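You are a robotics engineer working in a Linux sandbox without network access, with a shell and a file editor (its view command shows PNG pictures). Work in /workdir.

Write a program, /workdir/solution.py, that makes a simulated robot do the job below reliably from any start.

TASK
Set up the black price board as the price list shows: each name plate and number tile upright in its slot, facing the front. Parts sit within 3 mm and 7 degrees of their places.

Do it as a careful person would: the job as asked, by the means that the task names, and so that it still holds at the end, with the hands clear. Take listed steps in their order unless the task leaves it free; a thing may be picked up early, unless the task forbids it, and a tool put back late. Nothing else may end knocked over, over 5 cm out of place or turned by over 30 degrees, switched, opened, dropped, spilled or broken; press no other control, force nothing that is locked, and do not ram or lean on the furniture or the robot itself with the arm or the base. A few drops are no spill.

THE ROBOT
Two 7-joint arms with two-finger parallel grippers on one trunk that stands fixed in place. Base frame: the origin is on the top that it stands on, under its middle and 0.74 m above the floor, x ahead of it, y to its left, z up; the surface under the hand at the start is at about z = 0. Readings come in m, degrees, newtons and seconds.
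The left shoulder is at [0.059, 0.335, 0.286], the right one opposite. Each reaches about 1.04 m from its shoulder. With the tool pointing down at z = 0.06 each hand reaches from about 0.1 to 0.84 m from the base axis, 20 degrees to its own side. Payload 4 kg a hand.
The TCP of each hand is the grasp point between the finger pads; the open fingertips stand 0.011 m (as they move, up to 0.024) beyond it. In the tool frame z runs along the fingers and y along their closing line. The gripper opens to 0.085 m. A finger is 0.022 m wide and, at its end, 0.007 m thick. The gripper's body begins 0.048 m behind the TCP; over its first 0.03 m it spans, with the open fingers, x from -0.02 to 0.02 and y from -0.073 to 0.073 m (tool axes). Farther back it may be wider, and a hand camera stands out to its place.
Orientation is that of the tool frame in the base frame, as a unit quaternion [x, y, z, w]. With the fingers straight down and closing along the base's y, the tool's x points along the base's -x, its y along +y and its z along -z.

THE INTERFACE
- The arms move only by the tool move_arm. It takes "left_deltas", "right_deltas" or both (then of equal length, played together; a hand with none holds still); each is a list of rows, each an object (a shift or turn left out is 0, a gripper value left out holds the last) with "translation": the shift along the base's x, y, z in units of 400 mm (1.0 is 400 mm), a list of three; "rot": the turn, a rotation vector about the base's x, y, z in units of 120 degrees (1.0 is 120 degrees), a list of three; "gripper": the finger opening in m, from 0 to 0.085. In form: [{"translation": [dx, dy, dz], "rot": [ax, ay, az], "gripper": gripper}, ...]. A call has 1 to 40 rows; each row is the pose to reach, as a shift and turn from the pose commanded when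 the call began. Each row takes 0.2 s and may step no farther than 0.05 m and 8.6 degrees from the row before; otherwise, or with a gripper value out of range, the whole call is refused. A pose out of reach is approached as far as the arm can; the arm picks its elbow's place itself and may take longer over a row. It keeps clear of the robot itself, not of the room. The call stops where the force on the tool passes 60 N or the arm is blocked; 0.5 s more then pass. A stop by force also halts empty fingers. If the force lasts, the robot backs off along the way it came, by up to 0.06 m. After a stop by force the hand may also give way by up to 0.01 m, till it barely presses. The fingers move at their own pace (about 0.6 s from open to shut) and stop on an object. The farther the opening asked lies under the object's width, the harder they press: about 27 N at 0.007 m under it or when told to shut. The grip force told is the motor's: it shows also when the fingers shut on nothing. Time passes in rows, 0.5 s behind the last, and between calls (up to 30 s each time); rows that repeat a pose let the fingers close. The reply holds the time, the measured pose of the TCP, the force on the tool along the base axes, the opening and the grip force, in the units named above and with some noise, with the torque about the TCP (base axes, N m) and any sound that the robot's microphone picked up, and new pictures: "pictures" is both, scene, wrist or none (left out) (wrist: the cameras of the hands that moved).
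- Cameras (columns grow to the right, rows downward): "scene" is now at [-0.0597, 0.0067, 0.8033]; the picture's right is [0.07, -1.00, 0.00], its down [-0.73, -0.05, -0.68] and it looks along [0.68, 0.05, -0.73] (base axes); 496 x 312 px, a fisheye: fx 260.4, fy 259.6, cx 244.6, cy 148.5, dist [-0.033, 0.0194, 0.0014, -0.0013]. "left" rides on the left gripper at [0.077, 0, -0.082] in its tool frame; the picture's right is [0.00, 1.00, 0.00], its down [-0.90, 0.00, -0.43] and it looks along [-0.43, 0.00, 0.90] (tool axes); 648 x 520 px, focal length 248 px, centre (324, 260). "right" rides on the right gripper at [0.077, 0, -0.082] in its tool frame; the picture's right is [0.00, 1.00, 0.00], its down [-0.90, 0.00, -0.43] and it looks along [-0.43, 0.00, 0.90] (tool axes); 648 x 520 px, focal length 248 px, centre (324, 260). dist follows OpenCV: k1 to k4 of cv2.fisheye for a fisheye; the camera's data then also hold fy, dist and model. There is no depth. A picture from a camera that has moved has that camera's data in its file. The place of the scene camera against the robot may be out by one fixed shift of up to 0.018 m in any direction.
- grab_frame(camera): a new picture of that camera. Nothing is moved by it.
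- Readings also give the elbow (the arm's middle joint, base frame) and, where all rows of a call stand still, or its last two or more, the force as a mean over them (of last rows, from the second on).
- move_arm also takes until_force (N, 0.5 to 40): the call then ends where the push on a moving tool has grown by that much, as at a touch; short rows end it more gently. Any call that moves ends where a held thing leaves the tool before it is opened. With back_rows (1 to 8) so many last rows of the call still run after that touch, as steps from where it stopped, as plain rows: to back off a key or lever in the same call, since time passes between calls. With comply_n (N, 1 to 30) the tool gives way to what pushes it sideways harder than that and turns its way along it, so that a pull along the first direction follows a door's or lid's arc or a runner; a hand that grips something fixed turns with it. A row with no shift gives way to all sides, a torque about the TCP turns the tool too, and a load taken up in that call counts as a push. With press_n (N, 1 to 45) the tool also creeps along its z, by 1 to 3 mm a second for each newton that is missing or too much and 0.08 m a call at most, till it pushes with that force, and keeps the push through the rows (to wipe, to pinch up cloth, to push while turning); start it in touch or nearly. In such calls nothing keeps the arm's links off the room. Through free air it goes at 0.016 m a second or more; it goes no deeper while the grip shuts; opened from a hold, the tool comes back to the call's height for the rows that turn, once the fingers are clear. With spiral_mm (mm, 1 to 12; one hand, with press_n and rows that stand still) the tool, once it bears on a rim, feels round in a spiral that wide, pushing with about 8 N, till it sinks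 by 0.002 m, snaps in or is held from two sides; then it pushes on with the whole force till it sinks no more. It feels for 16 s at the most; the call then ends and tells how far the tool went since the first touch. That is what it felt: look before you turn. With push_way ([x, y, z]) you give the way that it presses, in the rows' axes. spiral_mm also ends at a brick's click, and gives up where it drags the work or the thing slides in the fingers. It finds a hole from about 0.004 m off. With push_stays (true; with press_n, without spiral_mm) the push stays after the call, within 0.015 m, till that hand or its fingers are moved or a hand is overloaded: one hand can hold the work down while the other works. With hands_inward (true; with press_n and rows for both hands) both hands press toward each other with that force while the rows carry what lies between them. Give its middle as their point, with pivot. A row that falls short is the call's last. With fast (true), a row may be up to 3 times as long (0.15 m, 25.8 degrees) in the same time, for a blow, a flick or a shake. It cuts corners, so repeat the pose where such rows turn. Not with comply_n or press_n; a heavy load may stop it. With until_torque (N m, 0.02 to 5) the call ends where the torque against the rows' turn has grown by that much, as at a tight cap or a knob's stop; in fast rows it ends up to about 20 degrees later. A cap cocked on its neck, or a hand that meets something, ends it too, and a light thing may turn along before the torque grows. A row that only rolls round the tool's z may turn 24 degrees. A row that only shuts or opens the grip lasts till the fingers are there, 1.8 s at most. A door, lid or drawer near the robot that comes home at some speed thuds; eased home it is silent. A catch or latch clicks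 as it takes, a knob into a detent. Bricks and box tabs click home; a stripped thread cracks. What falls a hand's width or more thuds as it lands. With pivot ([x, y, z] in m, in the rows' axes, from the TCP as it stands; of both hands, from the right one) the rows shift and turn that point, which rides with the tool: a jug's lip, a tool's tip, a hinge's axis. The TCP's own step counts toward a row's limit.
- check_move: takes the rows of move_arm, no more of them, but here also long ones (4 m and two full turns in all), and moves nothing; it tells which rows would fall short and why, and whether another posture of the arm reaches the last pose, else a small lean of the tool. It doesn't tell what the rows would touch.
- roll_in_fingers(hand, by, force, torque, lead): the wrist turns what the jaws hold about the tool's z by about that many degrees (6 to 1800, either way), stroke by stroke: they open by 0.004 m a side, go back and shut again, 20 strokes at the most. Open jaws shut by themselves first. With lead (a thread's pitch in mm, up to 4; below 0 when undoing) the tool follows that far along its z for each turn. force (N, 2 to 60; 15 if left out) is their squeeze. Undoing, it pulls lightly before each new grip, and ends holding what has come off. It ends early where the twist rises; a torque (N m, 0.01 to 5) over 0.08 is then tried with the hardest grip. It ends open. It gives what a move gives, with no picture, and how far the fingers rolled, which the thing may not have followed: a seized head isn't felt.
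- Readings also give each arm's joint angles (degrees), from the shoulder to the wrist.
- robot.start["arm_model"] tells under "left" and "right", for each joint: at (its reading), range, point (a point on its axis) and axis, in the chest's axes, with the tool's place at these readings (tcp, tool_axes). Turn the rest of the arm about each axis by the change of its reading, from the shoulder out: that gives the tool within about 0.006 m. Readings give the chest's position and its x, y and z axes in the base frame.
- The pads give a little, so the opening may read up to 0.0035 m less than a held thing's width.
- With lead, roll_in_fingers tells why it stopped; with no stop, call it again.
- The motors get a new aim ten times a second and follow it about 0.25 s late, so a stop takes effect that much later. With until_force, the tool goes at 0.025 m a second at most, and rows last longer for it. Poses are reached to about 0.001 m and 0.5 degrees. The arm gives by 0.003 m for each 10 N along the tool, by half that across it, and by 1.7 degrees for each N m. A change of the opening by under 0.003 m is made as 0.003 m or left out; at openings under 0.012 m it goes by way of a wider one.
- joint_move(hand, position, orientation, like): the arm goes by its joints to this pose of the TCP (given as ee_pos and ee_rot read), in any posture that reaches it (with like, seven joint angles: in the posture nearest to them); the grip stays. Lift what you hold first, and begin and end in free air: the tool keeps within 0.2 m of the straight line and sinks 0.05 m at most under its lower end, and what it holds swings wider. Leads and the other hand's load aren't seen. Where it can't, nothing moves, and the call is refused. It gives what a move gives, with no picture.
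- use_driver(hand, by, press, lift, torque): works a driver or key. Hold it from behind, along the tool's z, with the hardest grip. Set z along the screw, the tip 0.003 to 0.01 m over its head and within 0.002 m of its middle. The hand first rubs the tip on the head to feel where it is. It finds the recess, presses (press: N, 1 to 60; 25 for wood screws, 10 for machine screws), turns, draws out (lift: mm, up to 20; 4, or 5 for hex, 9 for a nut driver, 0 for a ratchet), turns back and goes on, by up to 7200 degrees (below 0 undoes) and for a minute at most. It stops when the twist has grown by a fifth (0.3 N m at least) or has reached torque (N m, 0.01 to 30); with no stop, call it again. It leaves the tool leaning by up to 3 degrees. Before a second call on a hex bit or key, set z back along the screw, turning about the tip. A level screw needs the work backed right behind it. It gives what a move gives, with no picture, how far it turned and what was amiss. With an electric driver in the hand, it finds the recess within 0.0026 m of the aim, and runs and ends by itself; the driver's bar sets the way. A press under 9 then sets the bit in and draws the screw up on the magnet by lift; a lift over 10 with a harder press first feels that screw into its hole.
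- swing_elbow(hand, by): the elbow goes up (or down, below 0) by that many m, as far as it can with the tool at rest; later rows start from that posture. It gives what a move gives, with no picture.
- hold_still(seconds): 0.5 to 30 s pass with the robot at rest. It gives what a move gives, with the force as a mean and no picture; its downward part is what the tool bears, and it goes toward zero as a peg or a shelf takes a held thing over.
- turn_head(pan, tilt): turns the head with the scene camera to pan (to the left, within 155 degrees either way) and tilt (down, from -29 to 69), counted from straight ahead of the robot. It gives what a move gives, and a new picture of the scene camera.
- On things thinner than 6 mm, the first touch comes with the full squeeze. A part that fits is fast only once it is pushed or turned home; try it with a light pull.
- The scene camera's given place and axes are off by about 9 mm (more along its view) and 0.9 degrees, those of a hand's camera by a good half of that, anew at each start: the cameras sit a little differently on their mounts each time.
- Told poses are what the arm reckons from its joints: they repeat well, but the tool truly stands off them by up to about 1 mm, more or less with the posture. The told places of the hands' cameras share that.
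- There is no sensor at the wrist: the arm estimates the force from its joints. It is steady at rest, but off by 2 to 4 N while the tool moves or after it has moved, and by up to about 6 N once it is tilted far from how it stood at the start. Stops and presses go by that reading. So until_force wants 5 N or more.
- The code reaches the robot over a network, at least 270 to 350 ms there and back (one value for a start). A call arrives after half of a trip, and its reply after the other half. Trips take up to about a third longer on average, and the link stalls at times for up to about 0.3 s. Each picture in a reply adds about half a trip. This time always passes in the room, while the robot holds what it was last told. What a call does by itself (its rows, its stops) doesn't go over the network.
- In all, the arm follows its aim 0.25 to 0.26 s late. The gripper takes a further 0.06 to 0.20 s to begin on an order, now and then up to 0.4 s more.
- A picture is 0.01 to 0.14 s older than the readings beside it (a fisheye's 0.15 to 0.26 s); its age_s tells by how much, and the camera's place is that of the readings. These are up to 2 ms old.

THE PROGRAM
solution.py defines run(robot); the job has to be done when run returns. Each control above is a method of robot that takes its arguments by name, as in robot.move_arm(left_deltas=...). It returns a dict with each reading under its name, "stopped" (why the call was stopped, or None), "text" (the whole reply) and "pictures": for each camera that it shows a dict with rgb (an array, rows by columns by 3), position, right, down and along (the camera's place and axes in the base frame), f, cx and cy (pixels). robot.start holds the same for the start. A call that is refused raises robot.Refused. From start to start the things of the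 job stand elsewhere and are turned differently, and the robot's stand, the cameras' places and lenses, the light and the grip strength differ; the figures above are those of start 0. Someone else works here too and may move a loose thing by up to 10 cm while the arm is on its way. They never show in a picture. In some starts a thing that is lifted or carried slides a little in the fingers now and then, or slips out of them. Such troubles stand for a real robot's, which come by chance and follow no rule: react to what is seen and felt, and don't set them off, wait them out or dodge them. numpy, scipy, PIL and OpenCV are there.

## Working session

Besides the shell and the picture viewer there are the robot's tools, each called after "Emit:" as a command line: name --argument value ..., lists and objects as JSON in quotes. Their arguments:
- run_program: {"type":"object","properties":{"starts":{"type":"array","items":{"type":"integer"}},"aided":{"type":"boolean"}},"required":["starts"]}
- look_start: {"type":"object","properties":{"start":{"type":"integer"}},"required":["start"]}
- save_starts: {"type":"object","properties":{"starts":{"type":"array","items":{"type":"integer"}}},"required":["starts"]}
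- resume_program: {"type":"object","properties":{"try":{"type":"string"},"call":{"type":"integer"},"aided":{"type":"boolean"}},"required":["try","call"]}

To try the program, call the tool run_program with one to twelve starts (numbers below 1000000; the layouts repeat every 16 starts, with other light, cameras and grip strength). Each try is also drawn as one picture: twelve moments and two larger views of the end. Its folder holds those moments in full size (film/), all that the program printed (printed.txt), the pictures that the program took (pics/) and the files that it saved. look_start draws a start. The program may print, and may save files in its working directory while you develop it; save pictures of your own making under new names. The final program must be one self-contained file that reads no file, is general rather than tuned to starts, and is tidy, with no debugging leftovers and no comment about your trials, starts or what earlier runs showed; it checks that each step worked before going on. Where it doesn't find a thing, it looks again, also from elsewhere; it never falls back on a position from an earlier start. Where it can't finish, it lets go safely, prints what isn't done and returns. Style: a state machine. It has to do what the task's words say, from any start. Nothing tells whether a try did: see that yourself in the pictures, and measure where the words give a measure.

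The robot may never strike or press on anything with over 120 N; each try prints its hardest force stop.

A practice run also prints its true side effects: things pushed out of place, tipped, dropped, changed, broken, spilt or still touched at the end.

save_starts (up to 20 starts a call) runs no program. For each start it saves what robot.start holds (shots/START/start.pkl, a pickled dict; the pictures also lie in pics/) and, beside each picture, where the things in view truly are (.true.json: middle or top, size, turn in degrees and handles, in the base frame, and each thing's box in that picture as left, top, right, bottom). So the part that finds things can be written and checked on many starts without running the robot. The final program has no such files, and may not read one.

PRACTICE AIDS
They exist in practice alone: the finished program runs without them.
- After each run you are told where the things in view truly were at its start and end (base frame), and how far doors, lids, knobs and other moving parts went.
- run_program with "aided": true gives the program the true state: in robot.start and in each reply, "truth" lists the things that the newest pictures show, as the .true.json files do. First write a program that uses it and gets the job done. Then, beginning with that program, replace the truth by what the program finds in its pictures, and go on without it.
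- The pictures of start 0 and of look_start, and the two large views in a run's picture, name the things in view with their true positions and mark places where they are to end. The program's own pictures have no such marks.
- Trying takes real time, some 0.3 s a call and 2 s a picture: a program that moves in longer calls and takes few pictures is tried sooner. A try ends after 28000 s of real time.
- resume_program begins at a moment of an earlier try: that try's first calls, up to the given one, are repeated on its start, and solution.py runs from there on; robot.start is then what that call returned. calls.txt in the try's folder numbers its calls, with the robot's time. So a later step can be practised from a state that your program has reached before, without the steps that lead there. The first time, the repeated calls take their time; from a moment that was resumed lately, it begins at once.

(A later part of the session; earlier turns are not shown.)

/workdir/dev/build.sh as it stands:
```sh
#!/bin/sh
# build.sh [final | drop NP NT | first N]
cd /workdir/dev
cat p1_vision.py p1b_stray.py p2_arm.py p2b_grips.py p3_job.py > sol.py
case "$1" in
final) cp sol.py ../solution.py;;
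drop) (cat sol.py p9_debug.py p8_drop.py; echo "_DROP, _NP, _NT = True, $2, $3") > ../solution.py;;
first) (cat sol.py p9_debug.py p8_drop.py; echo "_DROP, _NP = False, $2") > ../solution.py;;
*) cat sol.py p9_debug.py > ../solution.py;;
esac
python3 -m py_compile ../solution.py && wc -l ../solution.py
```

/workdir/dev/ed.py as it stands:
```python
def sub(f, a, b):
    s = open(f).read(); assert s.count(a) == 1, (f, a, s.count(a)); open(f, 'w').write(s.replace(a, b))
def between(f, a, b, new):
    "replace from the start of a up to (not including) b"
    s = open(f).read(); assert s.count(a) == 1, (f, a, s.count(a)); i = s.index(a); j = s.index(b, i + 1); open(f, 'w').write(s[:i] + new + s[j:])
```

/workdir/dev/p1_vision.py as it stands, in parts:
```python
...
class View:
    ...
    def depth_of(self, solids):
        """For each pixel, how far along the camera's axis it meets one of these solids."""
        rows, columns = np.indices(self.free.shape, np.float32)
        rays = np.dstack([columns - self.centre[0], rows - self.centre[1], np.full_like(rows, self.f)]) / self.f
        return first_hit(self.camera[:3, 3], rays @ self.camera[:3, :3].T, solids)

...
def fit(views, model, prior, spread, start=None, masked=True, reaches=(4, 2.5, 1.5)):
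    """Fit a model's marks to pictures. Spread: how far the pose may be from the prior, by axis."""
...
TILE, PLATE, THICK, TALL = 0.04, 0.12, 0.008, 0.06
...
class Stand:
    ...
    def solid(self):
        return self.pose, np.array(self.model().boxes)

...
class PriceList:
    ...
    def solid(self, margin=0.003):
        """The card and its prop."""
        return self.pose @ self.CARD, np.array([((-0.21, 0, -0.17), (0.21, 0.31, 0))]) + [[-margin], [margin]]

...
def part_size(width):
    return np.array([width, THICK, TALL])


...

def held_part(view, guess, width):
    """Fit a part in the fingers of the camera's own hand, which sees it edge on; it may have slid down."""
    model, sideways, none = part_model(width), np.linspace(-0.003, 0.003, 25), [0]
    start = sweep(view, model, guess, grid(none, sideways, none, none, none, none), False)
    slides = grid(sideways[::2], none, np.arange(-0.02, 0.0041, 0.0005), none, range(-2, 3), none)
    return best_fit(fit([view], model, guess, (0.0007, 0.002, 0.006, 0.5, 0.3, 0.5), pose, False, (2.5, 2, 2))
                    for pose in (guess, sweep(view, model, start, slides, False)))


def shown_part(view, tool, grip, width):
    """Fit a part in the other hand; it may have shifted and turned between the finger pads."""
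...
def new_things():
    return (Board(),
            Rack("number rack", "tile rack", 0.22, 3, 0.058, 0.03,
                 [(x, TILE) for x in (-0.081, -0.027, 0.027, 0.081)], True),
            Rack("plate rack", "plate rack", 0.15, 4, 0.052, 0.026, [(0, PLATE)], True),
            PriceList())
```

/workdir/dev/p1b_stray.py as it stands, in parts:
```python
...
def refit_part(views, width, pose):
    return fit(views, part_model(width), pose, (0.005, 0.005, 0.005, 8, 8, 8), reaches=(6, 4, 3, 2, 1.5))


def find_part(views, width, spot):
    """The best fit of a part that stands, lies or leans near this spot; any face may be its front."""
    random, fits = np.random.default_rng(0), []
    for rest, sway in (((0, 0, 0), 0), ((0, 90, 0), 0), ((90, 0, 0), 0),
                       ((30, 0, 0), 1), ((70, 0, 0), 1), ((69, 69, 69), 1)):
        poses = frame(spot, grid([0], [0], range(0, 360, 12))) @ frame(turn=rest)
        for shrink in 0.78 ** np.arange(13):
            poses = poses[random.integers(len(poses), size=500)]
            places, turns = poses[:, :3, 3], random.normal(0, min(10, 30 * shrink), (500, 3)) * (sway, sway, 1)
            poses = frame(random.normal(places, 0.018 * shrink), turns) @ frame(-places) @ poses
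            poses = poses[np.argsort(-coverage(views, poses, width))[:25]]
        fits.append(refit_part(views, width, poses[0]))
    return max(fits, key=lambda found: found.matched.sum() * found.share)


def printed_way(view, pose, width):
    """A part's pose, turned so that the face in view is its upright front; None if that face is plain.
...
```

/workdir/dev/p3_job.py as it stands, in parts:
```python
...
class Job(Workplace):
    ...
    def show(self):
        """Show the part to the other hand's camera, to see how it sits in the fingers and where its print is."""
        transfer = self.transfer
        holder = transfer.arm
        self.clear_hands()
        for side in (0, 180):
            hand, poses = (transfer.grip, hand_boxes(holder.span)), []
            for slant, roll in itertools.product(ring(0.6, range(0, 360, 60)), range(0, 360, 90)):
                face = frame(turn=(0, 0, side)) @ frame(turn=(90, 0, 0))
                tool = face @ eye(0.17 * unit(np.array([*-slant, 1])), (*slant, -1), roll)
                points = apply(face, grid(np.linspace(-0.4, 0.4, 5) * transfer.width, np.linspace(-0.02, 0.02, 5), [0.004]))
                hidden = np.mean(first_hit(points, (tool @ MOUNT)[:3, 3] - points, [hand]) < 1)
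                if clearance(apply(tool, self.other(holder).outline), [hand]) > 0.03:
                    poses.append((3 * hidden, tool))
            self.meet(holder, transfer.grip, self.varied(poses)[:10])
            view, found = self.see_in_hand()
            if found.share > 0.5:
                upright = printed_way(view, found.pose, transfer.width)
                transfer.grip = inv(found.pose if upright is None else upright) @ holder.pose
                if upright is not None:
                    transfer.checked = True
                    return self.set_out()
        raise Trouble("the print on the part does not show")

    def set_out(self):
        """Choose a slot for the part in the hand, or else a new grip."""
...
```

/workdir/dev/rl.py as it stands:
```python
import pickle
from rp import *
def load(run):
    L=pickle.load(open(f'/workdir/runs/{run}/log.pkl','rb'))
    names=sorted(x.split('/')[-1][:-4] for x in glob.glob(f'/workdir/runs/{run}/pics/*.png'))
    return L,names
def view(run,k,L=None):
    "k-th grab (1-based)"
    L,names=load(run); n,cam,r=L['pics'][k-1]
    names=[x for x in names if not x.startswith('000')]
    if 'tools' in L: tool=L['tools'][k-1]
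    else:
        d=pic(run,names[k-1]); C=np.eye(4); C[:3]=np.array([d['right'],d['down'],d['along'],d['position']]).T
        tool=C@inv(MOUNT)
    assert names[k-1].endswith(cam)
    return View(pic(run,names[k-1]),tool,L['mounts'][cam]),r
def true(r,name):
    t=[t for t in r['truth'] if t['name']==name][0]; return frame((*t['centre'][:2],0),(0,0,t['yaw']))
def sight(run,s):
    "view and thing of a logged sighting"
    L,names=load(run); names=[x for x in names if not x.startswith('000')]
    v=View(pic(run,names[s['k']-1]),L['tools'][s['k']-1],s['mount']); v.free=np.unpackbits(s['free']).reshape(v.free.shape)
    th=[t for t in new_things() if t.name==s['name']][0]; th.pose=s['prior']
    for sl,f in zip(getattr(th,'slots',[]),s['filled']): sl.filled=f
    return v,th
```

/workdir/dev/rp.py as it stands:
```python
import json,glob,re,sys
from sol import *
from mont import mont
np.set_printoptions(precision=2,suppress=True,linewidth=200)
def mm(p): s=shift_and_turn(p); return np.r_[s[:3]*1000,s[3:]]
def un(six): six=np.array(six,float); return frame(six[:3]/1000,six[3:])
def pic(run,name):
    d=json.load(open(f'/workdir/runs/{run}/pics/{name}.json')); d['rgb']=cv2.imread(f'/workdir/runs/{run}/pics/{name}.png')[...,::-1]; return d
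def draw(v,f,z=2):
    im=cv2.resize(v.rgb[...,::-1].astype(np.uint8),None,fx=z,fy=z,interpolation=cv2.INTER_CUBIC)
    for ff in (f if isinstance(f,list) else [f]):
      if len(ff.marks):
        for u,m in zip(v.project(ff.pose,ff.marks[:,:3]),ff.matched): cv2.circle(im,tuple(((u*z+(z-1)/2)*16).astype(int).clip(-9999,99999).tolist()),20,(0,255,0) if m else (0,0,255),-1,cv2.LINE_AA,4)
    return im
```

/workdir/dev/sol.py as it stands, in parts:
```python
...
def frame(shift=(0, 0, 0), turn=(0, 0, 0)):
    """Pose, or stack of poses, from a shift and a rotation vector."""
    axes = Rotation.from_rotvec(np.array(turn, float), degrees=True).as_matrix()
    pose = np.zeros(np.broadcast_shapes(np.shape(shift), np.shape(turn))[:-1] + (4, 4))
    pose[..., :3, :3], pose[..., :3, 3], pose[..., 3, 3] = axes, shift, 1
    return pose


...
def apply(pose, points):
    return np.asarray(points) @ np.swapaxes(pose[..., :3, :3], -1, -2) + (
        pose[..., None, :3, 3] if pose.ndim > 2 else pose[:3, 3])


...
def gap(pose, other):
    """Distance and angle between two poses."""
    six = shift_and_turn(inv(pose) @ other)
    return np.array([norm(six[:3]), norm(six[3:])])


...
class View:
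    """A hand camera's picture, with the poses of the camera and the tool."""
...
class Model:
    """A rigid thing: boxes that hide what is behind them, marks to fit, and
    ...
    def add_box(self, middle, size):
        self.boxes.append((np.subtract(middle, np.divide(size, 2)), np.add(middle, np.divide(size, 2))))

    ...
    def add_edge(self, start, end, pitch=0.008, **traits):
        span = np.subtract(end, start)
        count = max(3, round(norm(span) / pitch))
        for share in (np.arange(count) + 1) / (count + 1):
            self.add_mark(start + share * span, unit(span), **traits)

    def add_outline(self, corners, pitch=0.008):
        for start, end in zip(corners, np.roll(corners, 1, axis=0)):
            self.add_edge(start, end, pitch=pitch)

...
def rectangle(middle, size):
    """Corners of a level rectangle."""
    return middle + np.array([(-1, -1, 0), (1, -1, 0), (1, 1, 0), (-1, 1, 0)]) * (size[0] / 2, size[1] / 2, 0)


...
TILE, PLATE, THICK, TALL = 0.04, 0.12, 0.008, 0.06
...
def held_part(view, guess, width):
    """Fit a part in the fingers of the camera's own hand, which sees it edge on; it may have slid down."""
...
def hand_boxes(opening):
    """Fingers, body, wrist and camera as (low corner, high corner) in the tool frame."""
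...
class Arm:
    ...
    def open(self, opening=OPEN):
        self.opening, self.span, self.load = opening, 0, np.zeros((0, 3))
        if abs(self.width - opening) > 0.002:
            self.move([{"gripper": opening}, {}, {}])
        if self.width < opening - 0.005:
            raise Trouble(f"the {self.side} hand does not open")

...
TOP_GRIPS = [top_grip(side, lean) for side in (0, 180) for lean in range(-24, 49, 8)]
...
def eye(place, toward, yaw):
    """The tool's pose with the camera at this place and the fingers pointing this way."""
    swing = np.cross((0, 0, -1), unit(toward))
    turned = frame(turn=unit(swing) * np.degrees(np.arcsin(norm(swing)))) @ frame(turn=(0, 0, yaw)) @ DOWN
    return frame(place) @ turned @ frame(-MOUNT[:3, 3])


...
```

```bash
cd /workdir/dev; grep -n "held\|APPROACH\|AIM\|CARRY\|SPIRAL\|pic" /workdir/runs/023_start12/debug.txt | sed -n 15,80p | cut -c1-180; python3 - <<'E'
import pickle
C=pickle.load(open('/workdir/dev/hand.pkl','rb')); print({k:v for k,v in C[0].items() if k!='rgb'})
E
cat t_hand.py
```

```text
70:  #43 pic right 15
76:  #46 pic right 16
146:APPROACH #111 t=172.9 cpu=18 ('numbe0', '->', 'price9', 'price3', 'right', 'span 0.008 tip [2. 0. 8.] z [ 0.14  0.   -0.99] cam [-89.   0. 103.]')
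149:  #114 pic right 17
154:  #116 pic right 18
161:CARRY #119 t=220.2 cpu=18 
164:  #122 pic right 19
165:   held share=0.78 n=39 [ 0.86  0.07 -0.54 -0.15  0.19  0.1 ]
167:AIM #122 t=226.5 cpu=18 
171:  #125 pic right 20
172:   held share=0.82 n=40 [ 0.14 -0.1  -0.12 -0.    0.08  0.04]
179:  #128 t=243.7 move right 3 [0.2797, -0.2169, 0.1317] w 0.0079 F [-1.3, 1.4, 0.1] j [ 36  13   1 133  10  40  47] stopped in row 3 (right hand): it sank and bears again, or is 
180:   STOPPED stopped in row 3 (right hand): it sank and bears again, or is held from two sides; the commanded pose is now the measured one
181:   SPIRAL ['the right tool went since the first touch: [0.0012, -0.0017, 0.0002]', 'stopped in row 3 (right hand): it sank and bears again, or is held from two sides; the comma
185:  #131 pic right 21
213:APPROACH #156 t=254.0 cpu=21 ('price9', '->', 'price3', 'price3', 'right', 'span 0.008 tip [ 8.  0. 17.] z [ 0.64  0.   -0.77] cam [-119.    0.   48.]')
216:  #159 pic right 22
221:  #161 pic right 23
228:CARRY #164 t=282.6 cpu=22 
231:  #167 pic right 24
232:   held share=0.86 n=42 [ 1.82  0.04 -0.14  0.28 -0.11  0.14]
234:AIM #167 t=286.4 cpu=22 
238:  #170 pic right 25
239:   held share=0.84 n=42 [ 1.7  -0.21 -0.23 -0.7  -0.37 -0.34]
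246:  #173 t=306.5 move right 3 [0.1606, -0.3114, 0.0746] w 0.0079 F [-1.7, 1.1, 1.4] j [ 66  37   1 145  25  40  -1] stopped in row 3 (right hand): it sank and bears again, or is 
247:   STOPPED stopped in row 3 (right hand): it sank and bears again, or is held from two sides; the commanded pose is now the measured one
248:   SPIRAL ['the right tool went since the first touch: [0.0, -0.0026, -0.0143]', 'stopped in row 3 (right hand): it sank and bears again, or is held from two sides; the command
252:  #176 pic right 26
291:APPROACH #212 t=318.6 cpu=24 ('numbe4', '->', 'price2', 'price2', 'left', 'span 0.008 tip [2. 0. 8.] z [ 0.14  0.   -0.99] cam [-89.   0. 103.]')
294:  #215 pic left 27
299:  #217 pic left 28
306:CARRY #220 t=349.5 cpu=24 
310:  #224 pic left 29
311:   held share=0.77 n=37 [ 1.35 -0.26 -0.21  0.15 -0.16 -0.15]
313:AIM #224 t=358.2 cpu=24 
317:  #227 pic left 30
318:   held share=0.90 n=43 [-0.34 -0.22  0.07 -0.04 -0.52 -0.12]
328:  #232 pic left 31
333:  #234 pic left 32
{'run': '012_start0', 'k': 19, 'tool': array([[ 0.06363067,  0.99797258,  0.00136896,  0.2785    ],
       [ 0.99797258, -0.06362867, -0.00145902,  0.0314    ],
       [-0.00136896,  0.00145902, -0.999998  ,  0.0974    ],
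       [ 0.        ,  0.        ,  0.        ,  1.        ]]), 'mount': array([[-2.60451003e-03, -9.00552029e-01, -4.34740451e-01,
         7.69624932e-02],
       [ 9.99991597e-01, -9.69105758e-04, -3.98342962e-03,
        -1.19049999e-04],
       [ 3.16597615e-03, -4.34747173e-01,  9.00546985e-01,
        -8.35001737e-02],
       [ 0.00000000e+00,  0.00000000e+00,  0.00000000e+00,
         1.00000000e+00]]), 'grip': array([[-1.0000000e+00,  0.0000000e+00,  1.2246468e-16,  0.0000000e+00],
       [ 0.0000000e+00,  1.0000000e+00,  0.0000000e+00,  0.0000000e+00],
       [-1.2246468e-16,  0.0000000e+00, -1.0000000e+00,  3.2000000e-02],
       [ 0.0000000e+00,  0.0000000e+00,  0.0000000e+00,  1.0000000e+00]]), 'lean': 0, 'width': 0.12, 'true': array([0.278, 0.032, 0.066]), 'tilt': 0}
from rl import *
import os
def cases():
    for d in sorted(glob.glob('/workdir/runs/01[2345]_start*')):
        run=os.path.basename(d); L,_=load(run)
        for s in L['sights']:
            if s['state']!='AIM': continue
            v,r=view(run,s['k']); tool=v.tool
            c=[t for t in r['truth'] if ('tile' in t['name'] or 'name plate' in t['name']) and norm(np.subtract(t['centre'],tool[:3,3]))<0.05]
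            if not c: continue
            t=c[0]; g=inv(s['prior'])@tool; side=0 if g[0,0]<0 else 180
            g=min((grip_on(side,l) for l in range(-24,25,8)),key=lambda q:gap(frame(q[:3,3])@frame(-g[:3,3])@g,q)[1])
            lean=round(np.degrees(np.arcsin(g[0,2]))*(1 if side else -1))
            yield dict(run=run,k=s['k'],rgb=v.rgb.astype(np.uint8),tool=tool,mount=inv(tool)@v.camera,grip=g,lean=lean,width=t['size'][0],true=np.array(t['centre']),tilt=t['tilt'])
if __name__=='__main__':
    C=list(cases()); pickle.dump(C,open('hand.pkl','wb')); print(len(C))
```

```bash
cd /workdir/dev; cat > t_hand3.py <<'E'
from rl import *
import os
def cases(pattern):
    for d in sorted(glob.glob('/workdir/runs/'+pattern)):
        run=os.path.basename(d)
        if not os.path.exists(d+'/log.pkl'): continue
        L,_=load(run)
        for s in L['sights']:
            if s['state'] not in ('AIM','CARRY'): continue
            try: v,r=view(run,s['k'])
            except Exception: continue
            tool=v.tool
            c=[t for t in r.get('truth',[]) if ('tile' in t['name'] or 'name plate' in t['name']) and norm(np.subtract(t['centre'],tool[:3,3]))<0.06]
            if not c: continue
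            t=c[0]; g=inv(s['prior'])@tool
            i=min(range(len(TOP_GRIPS)),key=lambda i:gap(frame(TOP_GRIPS[i][:3,3])@frame(-g[:3,3])@g,TOP_GRIPS[i])[1])
            yield dict(run=run,k=s['k'],rgb=v.rgb.astype(np.uint8),tool=tool,mount=inv(tool)@v.camera,grip=TOP_GRIPS[i],lean=-24+8*(i%10),width=t['size'][0],true=np.array(t['centre']),tilt=t['tilt'])
if __name__=='__main__':
    C=list(cases('02[123]_start*')); pickle.dump(C,open('hand3.pkl','wb')); print([(c['run'],c['k'],c['lean']) for c in C])
E
python3 t_hand3.py; cat > x4.py <<'E'
from rl import *
import sol
C=pickle.load(open('hand.pkl','rb')); C3=pickle.load(open('hand3.pkl','rb'))
def V(c): return View(dict(rgb=c['rgb'],f=248.,cx=324,cy=260),c['tool'],c['mount'])
for c in C+C3: c['v']=V(c)
def mk(h,ix,iy,less):
    @lru_cache
    def pm(width):
        width, tall = width - less, TALL - less
        model = Model()
        model.add_box((0, 0, h/2), (width, THICK, tall-h))
        top, waist = (rectangle((0, 0, z), (width, THICK)) for z in (tall / 2, h-tall / 2))
        model.add_outline(top, 0.005); model.add_outline(waist, 0.005)
        if h:
            model.add_box((0,0,0),(width-2*ix,THICK-2*iy,tall))
            model.add_outline(rectangle((0,0,-tall/2),(width-2*ix,THICK-2*iy)),0.005)
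        for s,e in zip(top,waist): model.add_edge(s,e,pitch=0.006)
        return model
    return pm
def errs(C):
    E=[]
    for c in C:
        v=c['v']; guess=c['tool']@inv(c['grip']); f=sol.held_part(v,guess,c['width'])
        tr=apply(inv(guess),c['true'])*1000; e=mm(inv(guess)@f.pose); s=np.sign(apply(inv(guess),v.camera[:3,3])[0])
        E.append(np.r_[(e[:3]-tr)*(s,1,1),f.share,c['width']>.1])
    return np.array(E)
if __name__=='__main__':
  for a in ((0,0,0,.0005),(.0015,.0015,.0015,.0005),(.002,.002,.002,.0005),(.002,.002,.002,0),(.003,.002,.002,0),(.0015,.0015,.0015,0)):
    sol.part_model=mk(*a); E=errs(C)
    for k in (0,1): print(a,'plate' if k else 'tile ',E[E[:,4]==k,:4].mean(0),E[E[:,4]==k,:4].std(0),np.abs(E[E[:,4]==k,:3]).max(0),flush=True)
    E=errs(C3); print('    x',E[:,0],'\n    z',E[:,2], E[:,3].mean())
E
time python3 x4.py
```

```text
[('021_start12', 19, 8), ('021_start12', 20, 8), ('021_start12', 24, 8), ('021_start12', 25, 8), ('021_start12', 29, 8), ('021_start12', 30, 8), ('021_start12', 34, 8), ('021_start12', 35, 8), ('021_start12', 39, 0), ('021_start12', 40, 0), ('021_start12', 44, 16), ('021_start12', 45, 16), ('021_start12', 49, -16), ('021_start12', 50, -16), ('021_start12', 54, 0), ('021_start12', 55, 0), ('021_start12', 59, 0), ('021_start12', 60, 0), ('021_start12', 64, -8), ('021_start12', 65, -8), ('021_start12', 69, 0), ('021_start12', 70, 0), ('021_start12', 74, 0), ('021_start12', 75, 0), ('021_start12', 76, 0), ('021_start12', 77, 0), ('021_start12', 79, 0), ('021_start12', 80, 0), ('021_start12', 81, 0), ('021_start12', 82, 0), ('021_start12', 84, 0), ('021_start12', 85, 0), ('021_start12', 86, 0), ('021_start12', 87, 0), ('021_start12', 89, 0), ('021_start12', 90, 0), ('021_start12', 94, -8), ('021_start12', 95, -8),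 ('021_start12', 96, -8), ('021_start12', 97, -8), ('021_start12', 99, -8), ('021_start12', 100, -8), ('021_start12', 104, 16), ('021_start12', 105, 16), ('021_start12', 106, 16), ('021_start12', 107, 16), ('021_start12', 109, 16), ('021_start12', 110, 16), ('021_start12', 113, -16), ('021_start12', 114, -16), ('022_start12', 19, 8), ('022_start12', 20, 8), ('022_start12', 25, -24), ('022_start12', 26, 0), ('022_start12', 28, -24), ('022_start12', 29, 0), ('022_start12', 30, -24), ('022_start12', 31, 0), ('022_start12', 33, -24), ('022_start12', 34, 0), ('022_start12', 35, -24), ('022_start12', 36, 0), ('022_start12', 38, -24), ('022_start12', 39, 0), ('022_start12', 41, -24), ('022_start12', 42, 0), ('022_start12', 43, -24), ('022_start12', 44, 0), ('022_start12', 46, -24), ('022_start12', 47, 0), ('022_start12', 50, 8), ('022_start12', 51, 8), ('023_start12', 19, 8), ('023_start12', 20, 8), ('023_start12', 24, 40), ('023_start12', 25, 40), ('023_start12', 29, 8), ('023_start12', 30, 8)]
(0, 0, 0, 0.0005) tile  [-0.43  0.24  0.08  0.83] [0.75 0.73 0.63 0.05] [2.54 2.14 3.21]
(0, 0, 0, 0.0005) plate [-0.19 -0.05 -0.08  0.85] [0.54 0.43 0.42 0.04] [1.49 1.25 1.18]
    x [-0.75 -0.37 -0.26 -0.32 -0.4  -0.16 -0.54  0.12  0.37  0.51 -0.4  -0.66 -0.25 -0.13  0.17 -0.27  0.03 -0.11  0.42 -0.03  0.45  0.26 -0.79 -0.11 -0.23  0.14 -0.69 -2.72 -0.39 -2.25 -0.29 -1.02 -0.65
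  0.46 -1.06 -0.98 -0.07  0.41  0.13  1.17 -0.02 -0.79  0.18 -1.33 -1.78 -0.95 -0.34 -0.95  0.43  0.2  -1.27 -1.79  8.91 12.28  8.59 11.5   8.38 11.56  8.31 11.43  8.2  10.82  8.47 11.86  8.68 11.54
  6.41 12.36  9.13 11.61 -0.46 -0.5  -1.78 -1.15 -1.84 -1.87 -1.15 -0.9 ] 
    z [ -0.32  -0.75   0.28   0.26   0.02   0.16  -0.73  -0.76  -0.66   0.16  -1.08  -0.48  -1.11   0.19  -0.63   0.37  -0.58   0.5   -0.18  -0.08  -0.15   0.15  -0.11  25.38  -0.97  25.96  -0.53  24.2
  -0.32  23.88  -0.36  -0.34  -0.9   25.34   0.21   0.04   0.85  25.59   0.68  25.72  -0.82  -0.21  -0.86  25.79  -1.1   -0.58  -1.53  -0.19   0.21   0.75  -1.11  -1.26  -5.43  -3.25  -6.15  -3.76
  -5.56  -3.    -5.54  -2.98  -5.69  -2.86  -5.76  -9.77  -5.01  -3.43 -10.    -8.4   -5.76  -3.11  -0.18  -0.87  -0.9   -1.36  -0.68  -0.13  -1.    -1.  ] 0.8034628466771324
(0.0015, 0.0015, 0.0015, 0.0005) tile  [0.15 0.22 0.51 0.83] [0.59 0.71 0.59 0.05] [1.72 2.07 3.3 ]
(0.0015, 0.0015, 0.0015, 0.0005) plate [ 0.08 -0.05  0.13  0.85] [0.43 0.42 0.41 0.04] [1.08 1.23 0.94]
    x [ 0.03  0.52  0.53  0.42 -0.11  0.13 -0.22  0.5   0.6   0.64  0.21 -0.1  -0.1   0.    0.48  0.26 -0.04  0.38  0.72  0.28  0.93  0.73 -0.25  0.43  0.3   0.67 -0.16 -2.18  0.12 -1.71  0.19 -0.48 -0.14
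  0.97 -0.54 -0.46  0.11  0.7   0.41  1.47  0.29 -0.5  -1.93 -1.53 -0.78 -1.09 -1.02 -0.82  0.58  0.35 -0.47 -0.86  8.88 12.66  8.61 12.16  8.35 12.1   8.33 13.28  8.28 11.25  8.48 11.08  8.43 11.99
  6.52 11.57  8.07 11.96  0.39  0.2  -0.89 -0.27 -0.19 -1.74  0.17 -0.15] 
    z [ 0.21 -0.15  0.8   0.72  0.29  0.43 -0.43 -0.38 -0.36  0.31 -0.64 -0.09 -0.96  0.31 -0.69  0.79 -0.56  0.88  0.09  0.2   0.24  0.52  0.33 25.81 -0.54 26.39 -0.1  24.63  0.09 24.32  0.03  0.09 -0.49
 25.75  0.63  0.45  1.02 25.86  0.94 25.99 -0.52  0.05 -1.71 24.09 -0.59 -2.37 -1.87 -1.34  0.36  0.9  -0.57 -0.63 -5.55 -2.96 -6.16 -3.23 -5.67 -2.58 -5.49 -8.1  -5.51 -2.53 -5.77 -3.57 -5.69 -3.07
 -9.79 -2.34 -7.79 -2.84  0.38 -0.42 -0.28 -0.75 -0.45 -0.06 -0.16 -0.51] 0.8042139666455446
(0.002, 0.002, 0.002, 0.0005) tile  [0.34 0.22 0.65 0.83] [0.59 0.71 0.64 0.05] [1.9  2.06 3.33]
(0.002, 0.002, 0.002, 0.0005) plate [ 0.18 -0.05  0.2   0.85] [0.45 0.42 0.39 0.04] [1.3  1.23 0.93]
    x [ 0.28  0.81  0.8   0.68 -0.03  0.23 -0.12  0.62  0.68  0.68  0.41  0.09 -0.05  0.05  0.87  0.44  0.65  0.55  0.82  0.38  1.11  0.9  -0.07  0.6   0.48  0.85  0.01 -2.01  0.29 -1.52  0.36 -0.3   0.03
  1.14 -0.38 -0.3   0.2   0.8   0.51  1.57  0.38 -0.4  -1.81 -1.27 -0.69 -0.89 -1.28 -0.46  0.62  0.39 -0.47 -0.56  8.89 12.81  8.66 12.35  8.39 12.3   8.33 11.94  8.24 11.31  8.48 11.27  6.65 12.05
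  6.52 11.79  9.15 12.11  0.72  0.48 -0.65  0.01  0.44 -0.52  0.48  0.12] 
    z [ 0.37  0.04  0.98  0.89  0.37  0.52 -0.34 -0.27 -0.26  0.36 -0.5   0.04 -0.9   0.35 -0.1   0.94 -0.11  1.01  0.18  0.3   0.38  0.66  0.48 25.95 -0.39 26.53  0.04 24.77  0.23 24.47  0.17  0.24 -0.35
 25.89  0.76  0.58  1.1  25.95  1.03 26.08 -0.43  0.14 -1.65 24.22 -0.78 -2.28 -2.01 -1.15  0.41  0.95 -0.57 -0.44 -5.53 -2.83 -6.04 -3.08 -5.54 -2.43 -5.48 -2.58 -5.6  -2.49 -5.76 -3.42 -9.04 -3.04
 -9.78 -2.17 -5.71 -2.72  0.62 -0.24 -0.12 -0.56 -0.36 -0.09  0.05 -0.33] 0.8056422282551708
(0.002, 0.002, 0.002, 0) tile  [-0.33  0.23 -0.31  0.84] [0.59 0.71 0.62 0.05] [1.88 2.1  3.14]
(0.002, 0.002, 0.002, 0) plate [-0.21 -0.05 -0.36  0.86] [0.44 0.42 0.37 0.04] [1.23 1.23 1.39]
    x [-0.5   0.03  0.02 -0.08 -0.4  -0.16 -0.52  0.2   0.33  0.35 -0.08 -0.4  -0.5  -0.42  0.01  0.4  -0.02 -0.14  0.23 -0.23  0.4   0.19 -0.78 -0.1  -0.23  0.13 -0.65 -2.68 -0.44 -2.23 -0.34 -1.01 -0.67
  0.44 -1.06 -0.98 -0.37  0.19 -0.1   0.96 -0.24 -0.99 -0.39 -0.89 -1.25 -0.39 -0.81 -0.02  0.17  0.43 -0.97 -1.28  8.71 12.19  8.45 11.77  5.99 11.7   8.17 12.87  7.84 10.8   8.32 10.6   8.34 11.55
  6.26 11.15  9.11 13.83 -0.14 -0.32 -1.39 -0.77 -0.55 -0.81 -0.73 -0.67] 
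    z [ -0.54  -0.88   0.07   0.02  -0.17  -0.05  -0.91  -0.87  -0.9   -0.25  -1.05  -0.51  -2.2   -0.97  -1.48   0.43  -1.08  -0.    -0.97  -0.9   -0.66  -0.39  -0.58  24.91  -1.45  25.46  -0.93  23.8
  -0.86  23.43  -0.87  -0.81  -1.38  24.83  -0.27  -0.45  -0.07  24.74  -0.17  24.88  -1.65  -1.    -1.45  25.71  -1.15  -0.6   -2.11  -0.22  -0.89   0.56  -1.29  -1.33  -6.66  -3.77  -7.22  -4.
 -11.17  -3.34  -6.59  -8.92  -7.17  -3.33  -6.9   -4.39  -6.63  -3.87 -11.08  -3.12  -6.57  -8.15  -0.35  -1.15  -1.    -1.48  -0.74  -0.27  -1.09  -1.24] 0.8093651737851983
(0.003, 0.002, 0.002, 0) tile  [ 0.06  0.22 -0.04  0.83] [0.59 0.71 0.62 0.05] [1.55 2.07 3.46]
(0.003, 0.002, 0.002, 0) plate [ 0.01 -0.06 -0.22  0.85] [0.48 0.42 0.43 0.04] [1.13 1.22 1.1 ]
    x [ 0.03  0.69  0.59  0.44 -0.26  0.04 -0.32  0.43  0.43  0.44  0.34  0.01 -0.41 -0.33  0.37  0.71  0.32  0.22  0.44 -0.01  0.75  0.55 -0.41  0.27  0.12  0.5  -0.31 -2.32 -0.06 -1.86 -0.01 -0.64 -0.33
  0.78 -0.72 -0.64 -0.22  0.39  0.09  1.16 -0.04 -0.78 -2.04 -1.59 -0.49 -1.12 -1.33  0.67  0.77  0.52 -0.73 -0.53  8.69 12.45  8.59 12.13  6.32 12.19  8.17 12.31  7.88 10.9   8.3  11.79  8.37 11.77
  6.42 11.11  9.08 12.38  0.44  0.22 -0.95 -0.22 -0.5  -0.7   0.24 -0.14] 
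    z [ -0.17  -0.46   0.46   0.36  -0.05   0.14  -0.74  -0.65  -0.78  -0.13  -0.76  -0.22  -2.12  -0.88  -1.22   0.68  -0.82   0.28  -0.78  -0.7   -0.39  -0.1   -0.28  25.2   -1.17  25.77  -0.66  24.07
  -0.54  23.71  -0.6   -0.51  -1.11  25.1    0.01  -0.18   0.06  24.93   0.01  25.06  -1.47  -0.81  -2.14  23.68  -0.76  -2.76  -2.34   0.12   0.17   0.65  -1.13  -0.89  -6.71  -3.58  -6.9   -3.7
 -10.51  -2.96  -6.6   -2.75  -7.1   -3.26  -6.9   -3.48  -6.56  -3.71 -10.78  -3.14  -6.64  -2.97   0.03  -0.8   -0.72  -1.12  -0.74  -0.26  -0.49  -0.89] 0.8017714869579479
(0.0015, 0.0015, 0.0015, 0) tile  [-0.53  0.24 -0.45  0.84] [0.63 0.72 0.62 0.05] [2.06 2.12 3.11]
(0.0015, 0.0015, 0.0015, 0) plate [-0.3  -0.06 -0.42  0.86] [0.44 0.43 0.39 0.04] [1.29 1.24 1.47]
    x [-0.76 -0.29 -0.29 -0.34 -0.52 -0.27 -0.63  0.04  0.29  0.31 -0.32 -0.59 -0.55 -0.46 -0.17  0.27 -0.72 -0.31  0.13 -0.33  0.23  0.02 -0.97 -0.28 -0.42 -0.05 -0.83 -2.88 -0.61 -2.42 -0.51 -1.19 -0.84
  0.24 -1.24 -1.16 -0.44  0.09 -0.2   0.86 -0.34 -1.09 -1.68 -1.26 -1.61 -0.79 -0.66 -0.31  0.12  0.38 -1.25 -1.63  8.7  12.02  8.71 11.67  5.97 11.48  8.19 12.65  7.88 10.72  8.32 10.6   7.05 11.37
  6.24 11.05  9.09 13.67 -0.43 -0.58 -1.7  -1.08 -1.19 -1.28 -0.63 -0.94] 
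    z [ -0.71  -1.09  -0.15  -0.14  -0.29  -0.14  -1.02  -1.05  -0.95  -0.3   -1.22  -0.64  -2.26  -1.01  -1.63   0.33  -1.53  -0.13  -1.07  -0.99  -0.8   -0.53  -0.74  24.76  -1.6   25.31  -1.07  23.61
  -1.    23.27  -1.01  -0.96  -1.53  24.66  -0.41  -0.59  -0.13  24.65  -0.26  24.79  -1.74  -1.1   -0.26  25.51  -1.33  -0.81  -1.99  -0.37  -0.94   0.52  -1.48  -1.54  -6.68  -3.91  -6.67  -4.07
 -11.22  -3.5   -6.56  -9.1   -7.1   -3.39  -6.91  -4.38  -9.03  -4.   -11.11  -3.2   -6.6   -8.29  -0.54  -1.31  -1.22  -1.69  -0.83  -0.26  -1.1   -1.41] 0.8117653294790047
real	0m41.216s
user	0m37.868s
sys	0m2.494s
```

```bash
cd /workdir/dev; python3 - <<'E'
from ed import *
between('p1_vision.py','@lru_cache\ndef part_model(width):','def held_part','''@lru_cache
def part_model(width):
    """A tile or plate, with the chamfer round its foot."""
    model, rise, inset = Model(), 0.003, 0.002
    model.add_box((0, 0, rise / 2), (width, THICK, TALL - rise))
    model.add_box((0, 0, 0), part_size(width) - (2 * inset, 2 * inset, 0))
    top, waist = (rectangle((0, 0, z), (width, THICK)) for z in (TALL / 2, rise - TALL / 2))
    for corners in (top, waist, rectangle((0, 0, -TALL / 2), part_size(width) - 2 * inset)):
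        model.add_outline(corners, 0.005)
    for start, end in zip(top, waist):
        model.add_edge(start, end, pitch=0.006)
    return model


''')
sub('p1b_stray.py','''    return fit(views, part_model(width), pose, (0.005, 0.005, 0.005, 8, 8, 8), reaches=(6, 4, 3, 2, 1.5))
''','''    """Fits of a part near this pose, with either end as its foot."""
    return [fit(views, part_model(width), pose @ frame(turn=(0, roll, 0)), (0.005, 0.005, 0.005, 8, 8, 8),
                reaches=(6, 4, 3, 2, 1.5)) for roll in (0, 180)]
''')
sub('p1b_stray.py','fits.append(refit_part(views, width, poses[0]))','fits += refit_part(views, width, poses[0])')
E
./build.sh; cat > x5.py <<'E'
from rl import *
import os
for run in ('019_start1',):
    L,_=load(run)
    for e in L['events']:
        if e['kind']=='stands':
            v,r=view(run,e['k']); things=new_things()
            for th,p in zip(things,e['poses']): th.pose=p
            slots=things[0].slots+things[1].slots+things[2].slots
            for s,f in zip(slots,e['filled']): s.filled=f
            s=slots[e['slot']]; v.depth=v.depth_of([s.stand.solid()])
            f=fit([v], part_model(s.width), s.pose, (0.0007, 0.001, 0.0007, 1, 0.5, 0.5)); print('stands',e['k'],'%.2f'%f.share,mm(inv(s.pose)@f.pose))
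        if e['kind']=='shown':
            v,r=view(run,e['k']); v.depth=v.depth_of([(e['tool'],hand_boxes(THICK))])
            t=min([t for t in r['truth'] if t['size'][0]<.13],key=lambda t:norm(t['centre']-e['found'][:3,3]))
            for T in (np.eye(4),frame(turn=(0,180,0))):
                f=shown_part(v,e['tool'],T@e['grip'],TILE); print('shown',e['k'],'%.2f'%f.share,f.matched.sum(),apply(inv(f.pose),t['centre'])*1000, printed_way(v,f.pose,TILE) is not None and mm(inv(f.pose)@printed_way(v,f.pose,TILE))[3:])
E
python3 x5.py; grep -n "stands\|shown\|printed" /workdir/runs/019_start1/debug.txt | cut -c1-170
```

```text
1835 ../solution.py
stands 18 0.71 [-0.24 -0.35  0.47  0.25  0.37  0.02]
stands 19 0.96 [-0.28  0.51 -0.21  0.27  0.07  0.01]
stands 26 0.85 [-0.56 -0.38  0.53 -0.38  0.43  0.36]
stands 27 0.90 [-0.51  0.5  -0.19  0.32  0.14  0.07]
stands 32 0.75 [-0.79 -0.36  0.69  1.56  0.07  0.09]
stands 33 0.95 [ 0.48  0.25 -0.37  0.1   0.09 -0.18]
stands 38 0.89 [-0.2  -1.04 -0.07 -1.14 -0.11  0.09]
stands 43 0.71 [ 0.48  0.04 -0.03 -0.99  0.1  -0.02]
stands 48 0.74 [-1.36 -0.69 -0.   -0.58 -0.06  0.05]
stands 53 0.79 [ 0.62  0.07  0.13 -0.08  0.06 -1.05]
stands 58 0.82 [ 0.49 -0.14  0.19 -0.18  0.01 -0.44]
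stands 63 0.84 [ 0.37  0.01  0.19 -1.05  0.22  0.53]
stands 68 0.74 [-0.43  0.12 -0.28  0.25 -0.15 -0.17]
stands 73 0.74 [ 0.69 -0.61  0.   -0.51  0.04 -0.05]
stands 78 0.28 [-0.59 -0.06 -0.01 -0.1  -0.04  0.01]
stands 83 0.78 [ 0.13 -0.41  0.02  0.5   0.02  0.09]
111:   stands k 18 False share=0.68 n=38 [-0.77 -0.21  3.74  0.41  0.38  0.08]
115:   stands k 19 True share=0.94 n=74 [0.04 0.11 0.57 0.14 0.24 0.12]
176:   stands k 26 False share=0.86 n=43 [-0.99 -0.57  4.22 -0.68  0.17  0.25]
180:   stands k 27 True share=0.90 n=73 [-0.2   0.08  0.53  0.48  0.25  0.22]
223:   stands k 32 False share=0.77 n=37 [-1.74 -1.26  2.92 -0.12 -0.12  0.04]
227:   stands k 33 True share=0.93 n=52 [ 0.2   0.25 -0.21 -0.19  0.18 -0.07]
270:   stands k 38 True share=0.90 n=35 [-0.24 -1.05 -0.54 -1.18 -0.11  0.08]
313:   stands k 43 True share=0.71 n=22 [ 0.68 -0.12  0.04 -0.31  0.12  0.14]
357:   stands k 48 True share=0.63 n=12 [-0.89  0.49  0.02  1.93 -0.04 -0.09]
400:   stands k 53 True share=0.80 n=32 [ 0.86  0.11  0.55  0.04  0.13 -1.05]
441:   stands k 58 True share=0.82 n=33 [ 0.72 -0.13  0.57 -0.16  0.11 -0.4 ]
484:   stands k 63 True share=0.89 n=31 [ 0.04  0.04  0.89 -0.88  0.14  0.6 ]
524:   stands k 68 True share=0.72 n=18 [-0.24  0.02 -1.16  0.06 -0.08 -0.08]
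566:   stands k 73 True share=0.76 n=19 [ 0.86 -0.65  0.05 -0.57  0.03 -0.06]
610:   stands k 78 True share=0.59 n=10 [-0.87  0.12 -0.07  0.46 -0.04 -0.02]
650:   stands k 83 True share=0.73 n=11 [ 0.01 -0.68 -0.02 -0.07 -0.01  0.12]
```

```bash
cd /workdir/dev; grep -c "shown" /workdir/runs/0{18,19,2}*/debug.txt; sed -i "s/for run in ('019_start1',)/for run in sys.argv[1:]/; s/if e\['kind'\]=='stands':/if False:/" x5.py; python3 x5.py 021_start12 022_start12 2>&1 | head -50
```

```text
/workdir/runs/019_start1/debug.txt:0
/workdir/runs/019_start28/debug.txt:12
/workdir/runs/021_start12/debug.txt:5
/workdir/runs/022_start12/debug.txt:5
/workdir/runs/023_start12/debug.txt:0
shown 78 0.66 46 [0.15 0.52 0.29] [ 0. -0. -0.]
shown 78 0.58 36 [ 0.68 -1.11  0.82] [  0. 180.  -0.]
shown 83 0.77 53 [ 0.34 -0.77 -0.29] [-0. -0.  0.]
shown 83 0.67 42 [ 0.07  0.45 -0.25] [ -0. 180.  -0.]
shown 88 0.70 38 [-0.68 -1.42  0.99] [-0.  0.  0.]
shown 88 0.73 36 [ 0.76 -1.53  0.78] [ -0. 180.   0.]
shown 98 0.70 48 [ 0.4  -1.23 -1.49] [0. 0. 0.]
shown 98 0.62 37 [-0.12 -0.34  3.77] [  0. 180.  -0.]
shown 108 0.88 61 [ 0.07 -0.38 -0.47] [-0. -0. -0.]
shown 108 0.61 37 [0.09 1.47 1.93] [  0. 180.   0.]
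shown 27 0.66 42 [ 0.47 -0.31  0.2 ] [ 0. -0.  0.]
shown 27 0.56 29 [-0.74  0.17  0.42] [  0. 180.  -0.]
shown 32 0.76 51 [-0.06 -0.47  0.06] [0. 0. 0.]
shown 32 0.77 44 [ 0.13 -0.47  2.3 ] [ -0. 180.  -0.]
shown 37 0.65 44 [-0.77 -0.72  0.78] [ 0.  0. -0.]
shown 37 0.45 27 [ 0.68 -0.92  0.67] [ -0. 180.  -0.]
shown 40 0.82 56 [ 0.52 -0.16 -0.17] [-0.  0.  0.]
shown 40 0.72 42 [-0.51 -0.08  2.4 ] [  0. 180.  -0.]
shown 45 0.87 48 [-0.35 -0.27  0.37] [ 0. -0.  0.]
shown 45 0.84 43 [ 0.1  -0.63  0.09] [ -0. 180.  -0.]grep: /workdir/runs/018*/debug.txt: No such file or directory
```

```bash
cd /workdir/dev; python3 - <<'E'
from ed import *
sub('p3_job.py','''            if found.share > 0.5:
                upright = printed_way(view, found.pose, transfer.width)
                transfer.grip = inv(found.pose if upright is None else upright) @ holder.pose
                if upright is not None:
                    transfer.checked = True
                    return self.set_out()
''','''            if found.share < 0.45:
                continue
            transfer.grip = inv(found.pose) @ holder.pose
            upright = printed_way(view, found.pose, transfer.width)
            if upright is not None:
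                found = shown_part(view, holder.pose, inv(upright) @ holder.pose, transfer.width)
                transfer.grip, transfer.checked = inv(found.pose) @ holder.pose, True
                return self.set_out()
''')
E
./build.sh; sed -i 's/^class R: start=.*/class R:\n    start=pickle.load(open("\/workdir\/shots\/0\/start.pkl","rb"))\nWorkplace.in_reach=lambda s,arm,*t: all(arm.strain(x)<2.5 for x in t)/' t_f.py; time python3 t_f.py; python3 t_drop.py >/dev/null
```

```text
1837 ../solution.py
0 feta tilt 0 n=300 0.6s cost 0.12 left span 0.008 open 0.024 lean 0 top True
1 gouda tilt 0 n=302 0.4s cost 0.12 right span 0.008 open 0.024 lean 1 top True
2 three tilt 79 n=56 0.9s cost 0.40 left span 0.04 open 0.056 lean 13 top False | 0.43 True [ 2.  0. 10.] | 0.38 True [-2.  0. 10.] 1.9s
3 no pose
4 eight tilt 90 n=18 1.3s cost 0.67 left span 0.06 open 0.076 lean 10 top False | 2.82 False [11.  0. -8.] | 2.82 False [-11.   0.  -8.] 16.2s
5 brie tilt 90 n=0 0.9s
6 five tilt 90 n=134 0.6s cost 0.34 right span 0.06 open 0.076 lean 2 top False | 2.91 False [-8.  0. -1.] | 2.91 False [-8.  0. -1.] 26.3s
7 gouda tilt 77 n=0 0.9s
8 three tilt 0 n=408 0.6s cost 0.12 left span 0.008 open 0.024 lean 0 top True
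9 brie tilt 77 n=0 0.9s
10 zero tilt 90 n=0 1.6s
11 feta tilt 4 n=304 0.4s cost 0.13 right span 0.008 open 0.024 lean 4 top True
12 no pose
13 seven tilt 90 n=228 0.4s cost 0.12 left span 0.008 open 0.024 lean 1 top False | 0.36 True [ 0.  0. 19.] | 0.30 True [ 1.  0. 15.] 3.0s
14 two tilt 90 n=376 0.6s cost 0.15 left span 0.008 open 0.024 lean 12 top False | 0.30 True [ 1.  0. 15.] | 0.30 True [ 1.  0. 15.] 3.2s
15 gouda tilt 90 n=254 0.5s cost 0.33 left span 0.06 open 0.076 lean 13 top False | 0.53 True [27.  0. 10.] | 0.32 True [-32.   0.   7.] 3.7s
16 brie tilt 94 n=262 1.2s cost 1.69 left span 0.06 open 0.076 lean 4 top False | 0.46 True [19.  0. 10.] | 0.32 True [-32.   0.   7.] 3.7s
17 no pose
18 two tilt 0 n=392 0.5s cost 0.12 left span 0.008 open 0.024 lean 0 top True
19 five tilt 0 n=72 0.7s cost 0.41 left span 0.04 open 0.056 lean 24 top False | 2.62 False [ 0.  0. -7.] | 0.23 True [-2.  0. 10.] 4.0s
20 zero tilt 90 n=136 0.7s cost 0.35 left span 0.06 open 0.076 lean 12 top False | 2.76 False [  8.   0. -11.] | 2.76 False [ -8.   0. -11.] 13.3s
21 feta tilt 0 n=304 0.4s cost 0.12 right span 0.008 open 0.024 lean 0 top True
22 nine tilt 90 n=20 1.6s cost 0.95 left span 0.04 open 0.056 lean 10 top False | 0.26 True [ 2.  0. 10.] | 0.23 True [-2.  0. 10.] 2.7s
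23 brie tilt 90 n=152 0.8s cost 0.64 right span 0.06 open 0.076 lean 11 top False | 0.73 True [34.  0. 18.] | 0.38 True [27.  0. 10.] 3.8s
24 feta tilt 0 n=304 0.4s cost 0.12 right span 0.008 open 0.024 lean 1 top True
25 gouda tilt 0 n=304 0.4s cost 0.12 right span 0.008 open 0.024 lean 1 top True
26 zero tilt 90 n=0 1.6s
27 eight tilt 0 n=404 0.5s cost 0.12 left span 0.008 open 0.024 lean 0 top True
28 no pose
29 no pose
30 five tilt 0 n=396 0.5s cost 0.12 left span 0.008 open 0.024 lean 1 top True
31 gouda tilt 0 n=304 0.5s cost 0.12 right span 0.008 open 0.024 lean 1 top True
32 five tilt 0 n=392 0.5s cost 0.12 right span 0.008 open 0.024 lean 1 top True
33 eight tilt 90 n=16 1.6s cost 0.91 right span 0.04 open 0.047 lean 3 top False | 0.18 True [-0.  0.  7.] | 0.18 True [-0.  0.  7.] 2.3s
34 two tilt 0 n=412 0.6s cost 0.12 right span 0.008 open 0.024 lean 1 top True
35 feta tilt 0 n=280 0.4s cost 0.12 right span 0.008 open 0.024 lean 0 top True
36 five tilt 90 n=0 2.4s
37 four tilt 90 n=0 1.6s
38 no pose
real	1m56.165s
user	1m54.879s
sys	0m0.161s
```

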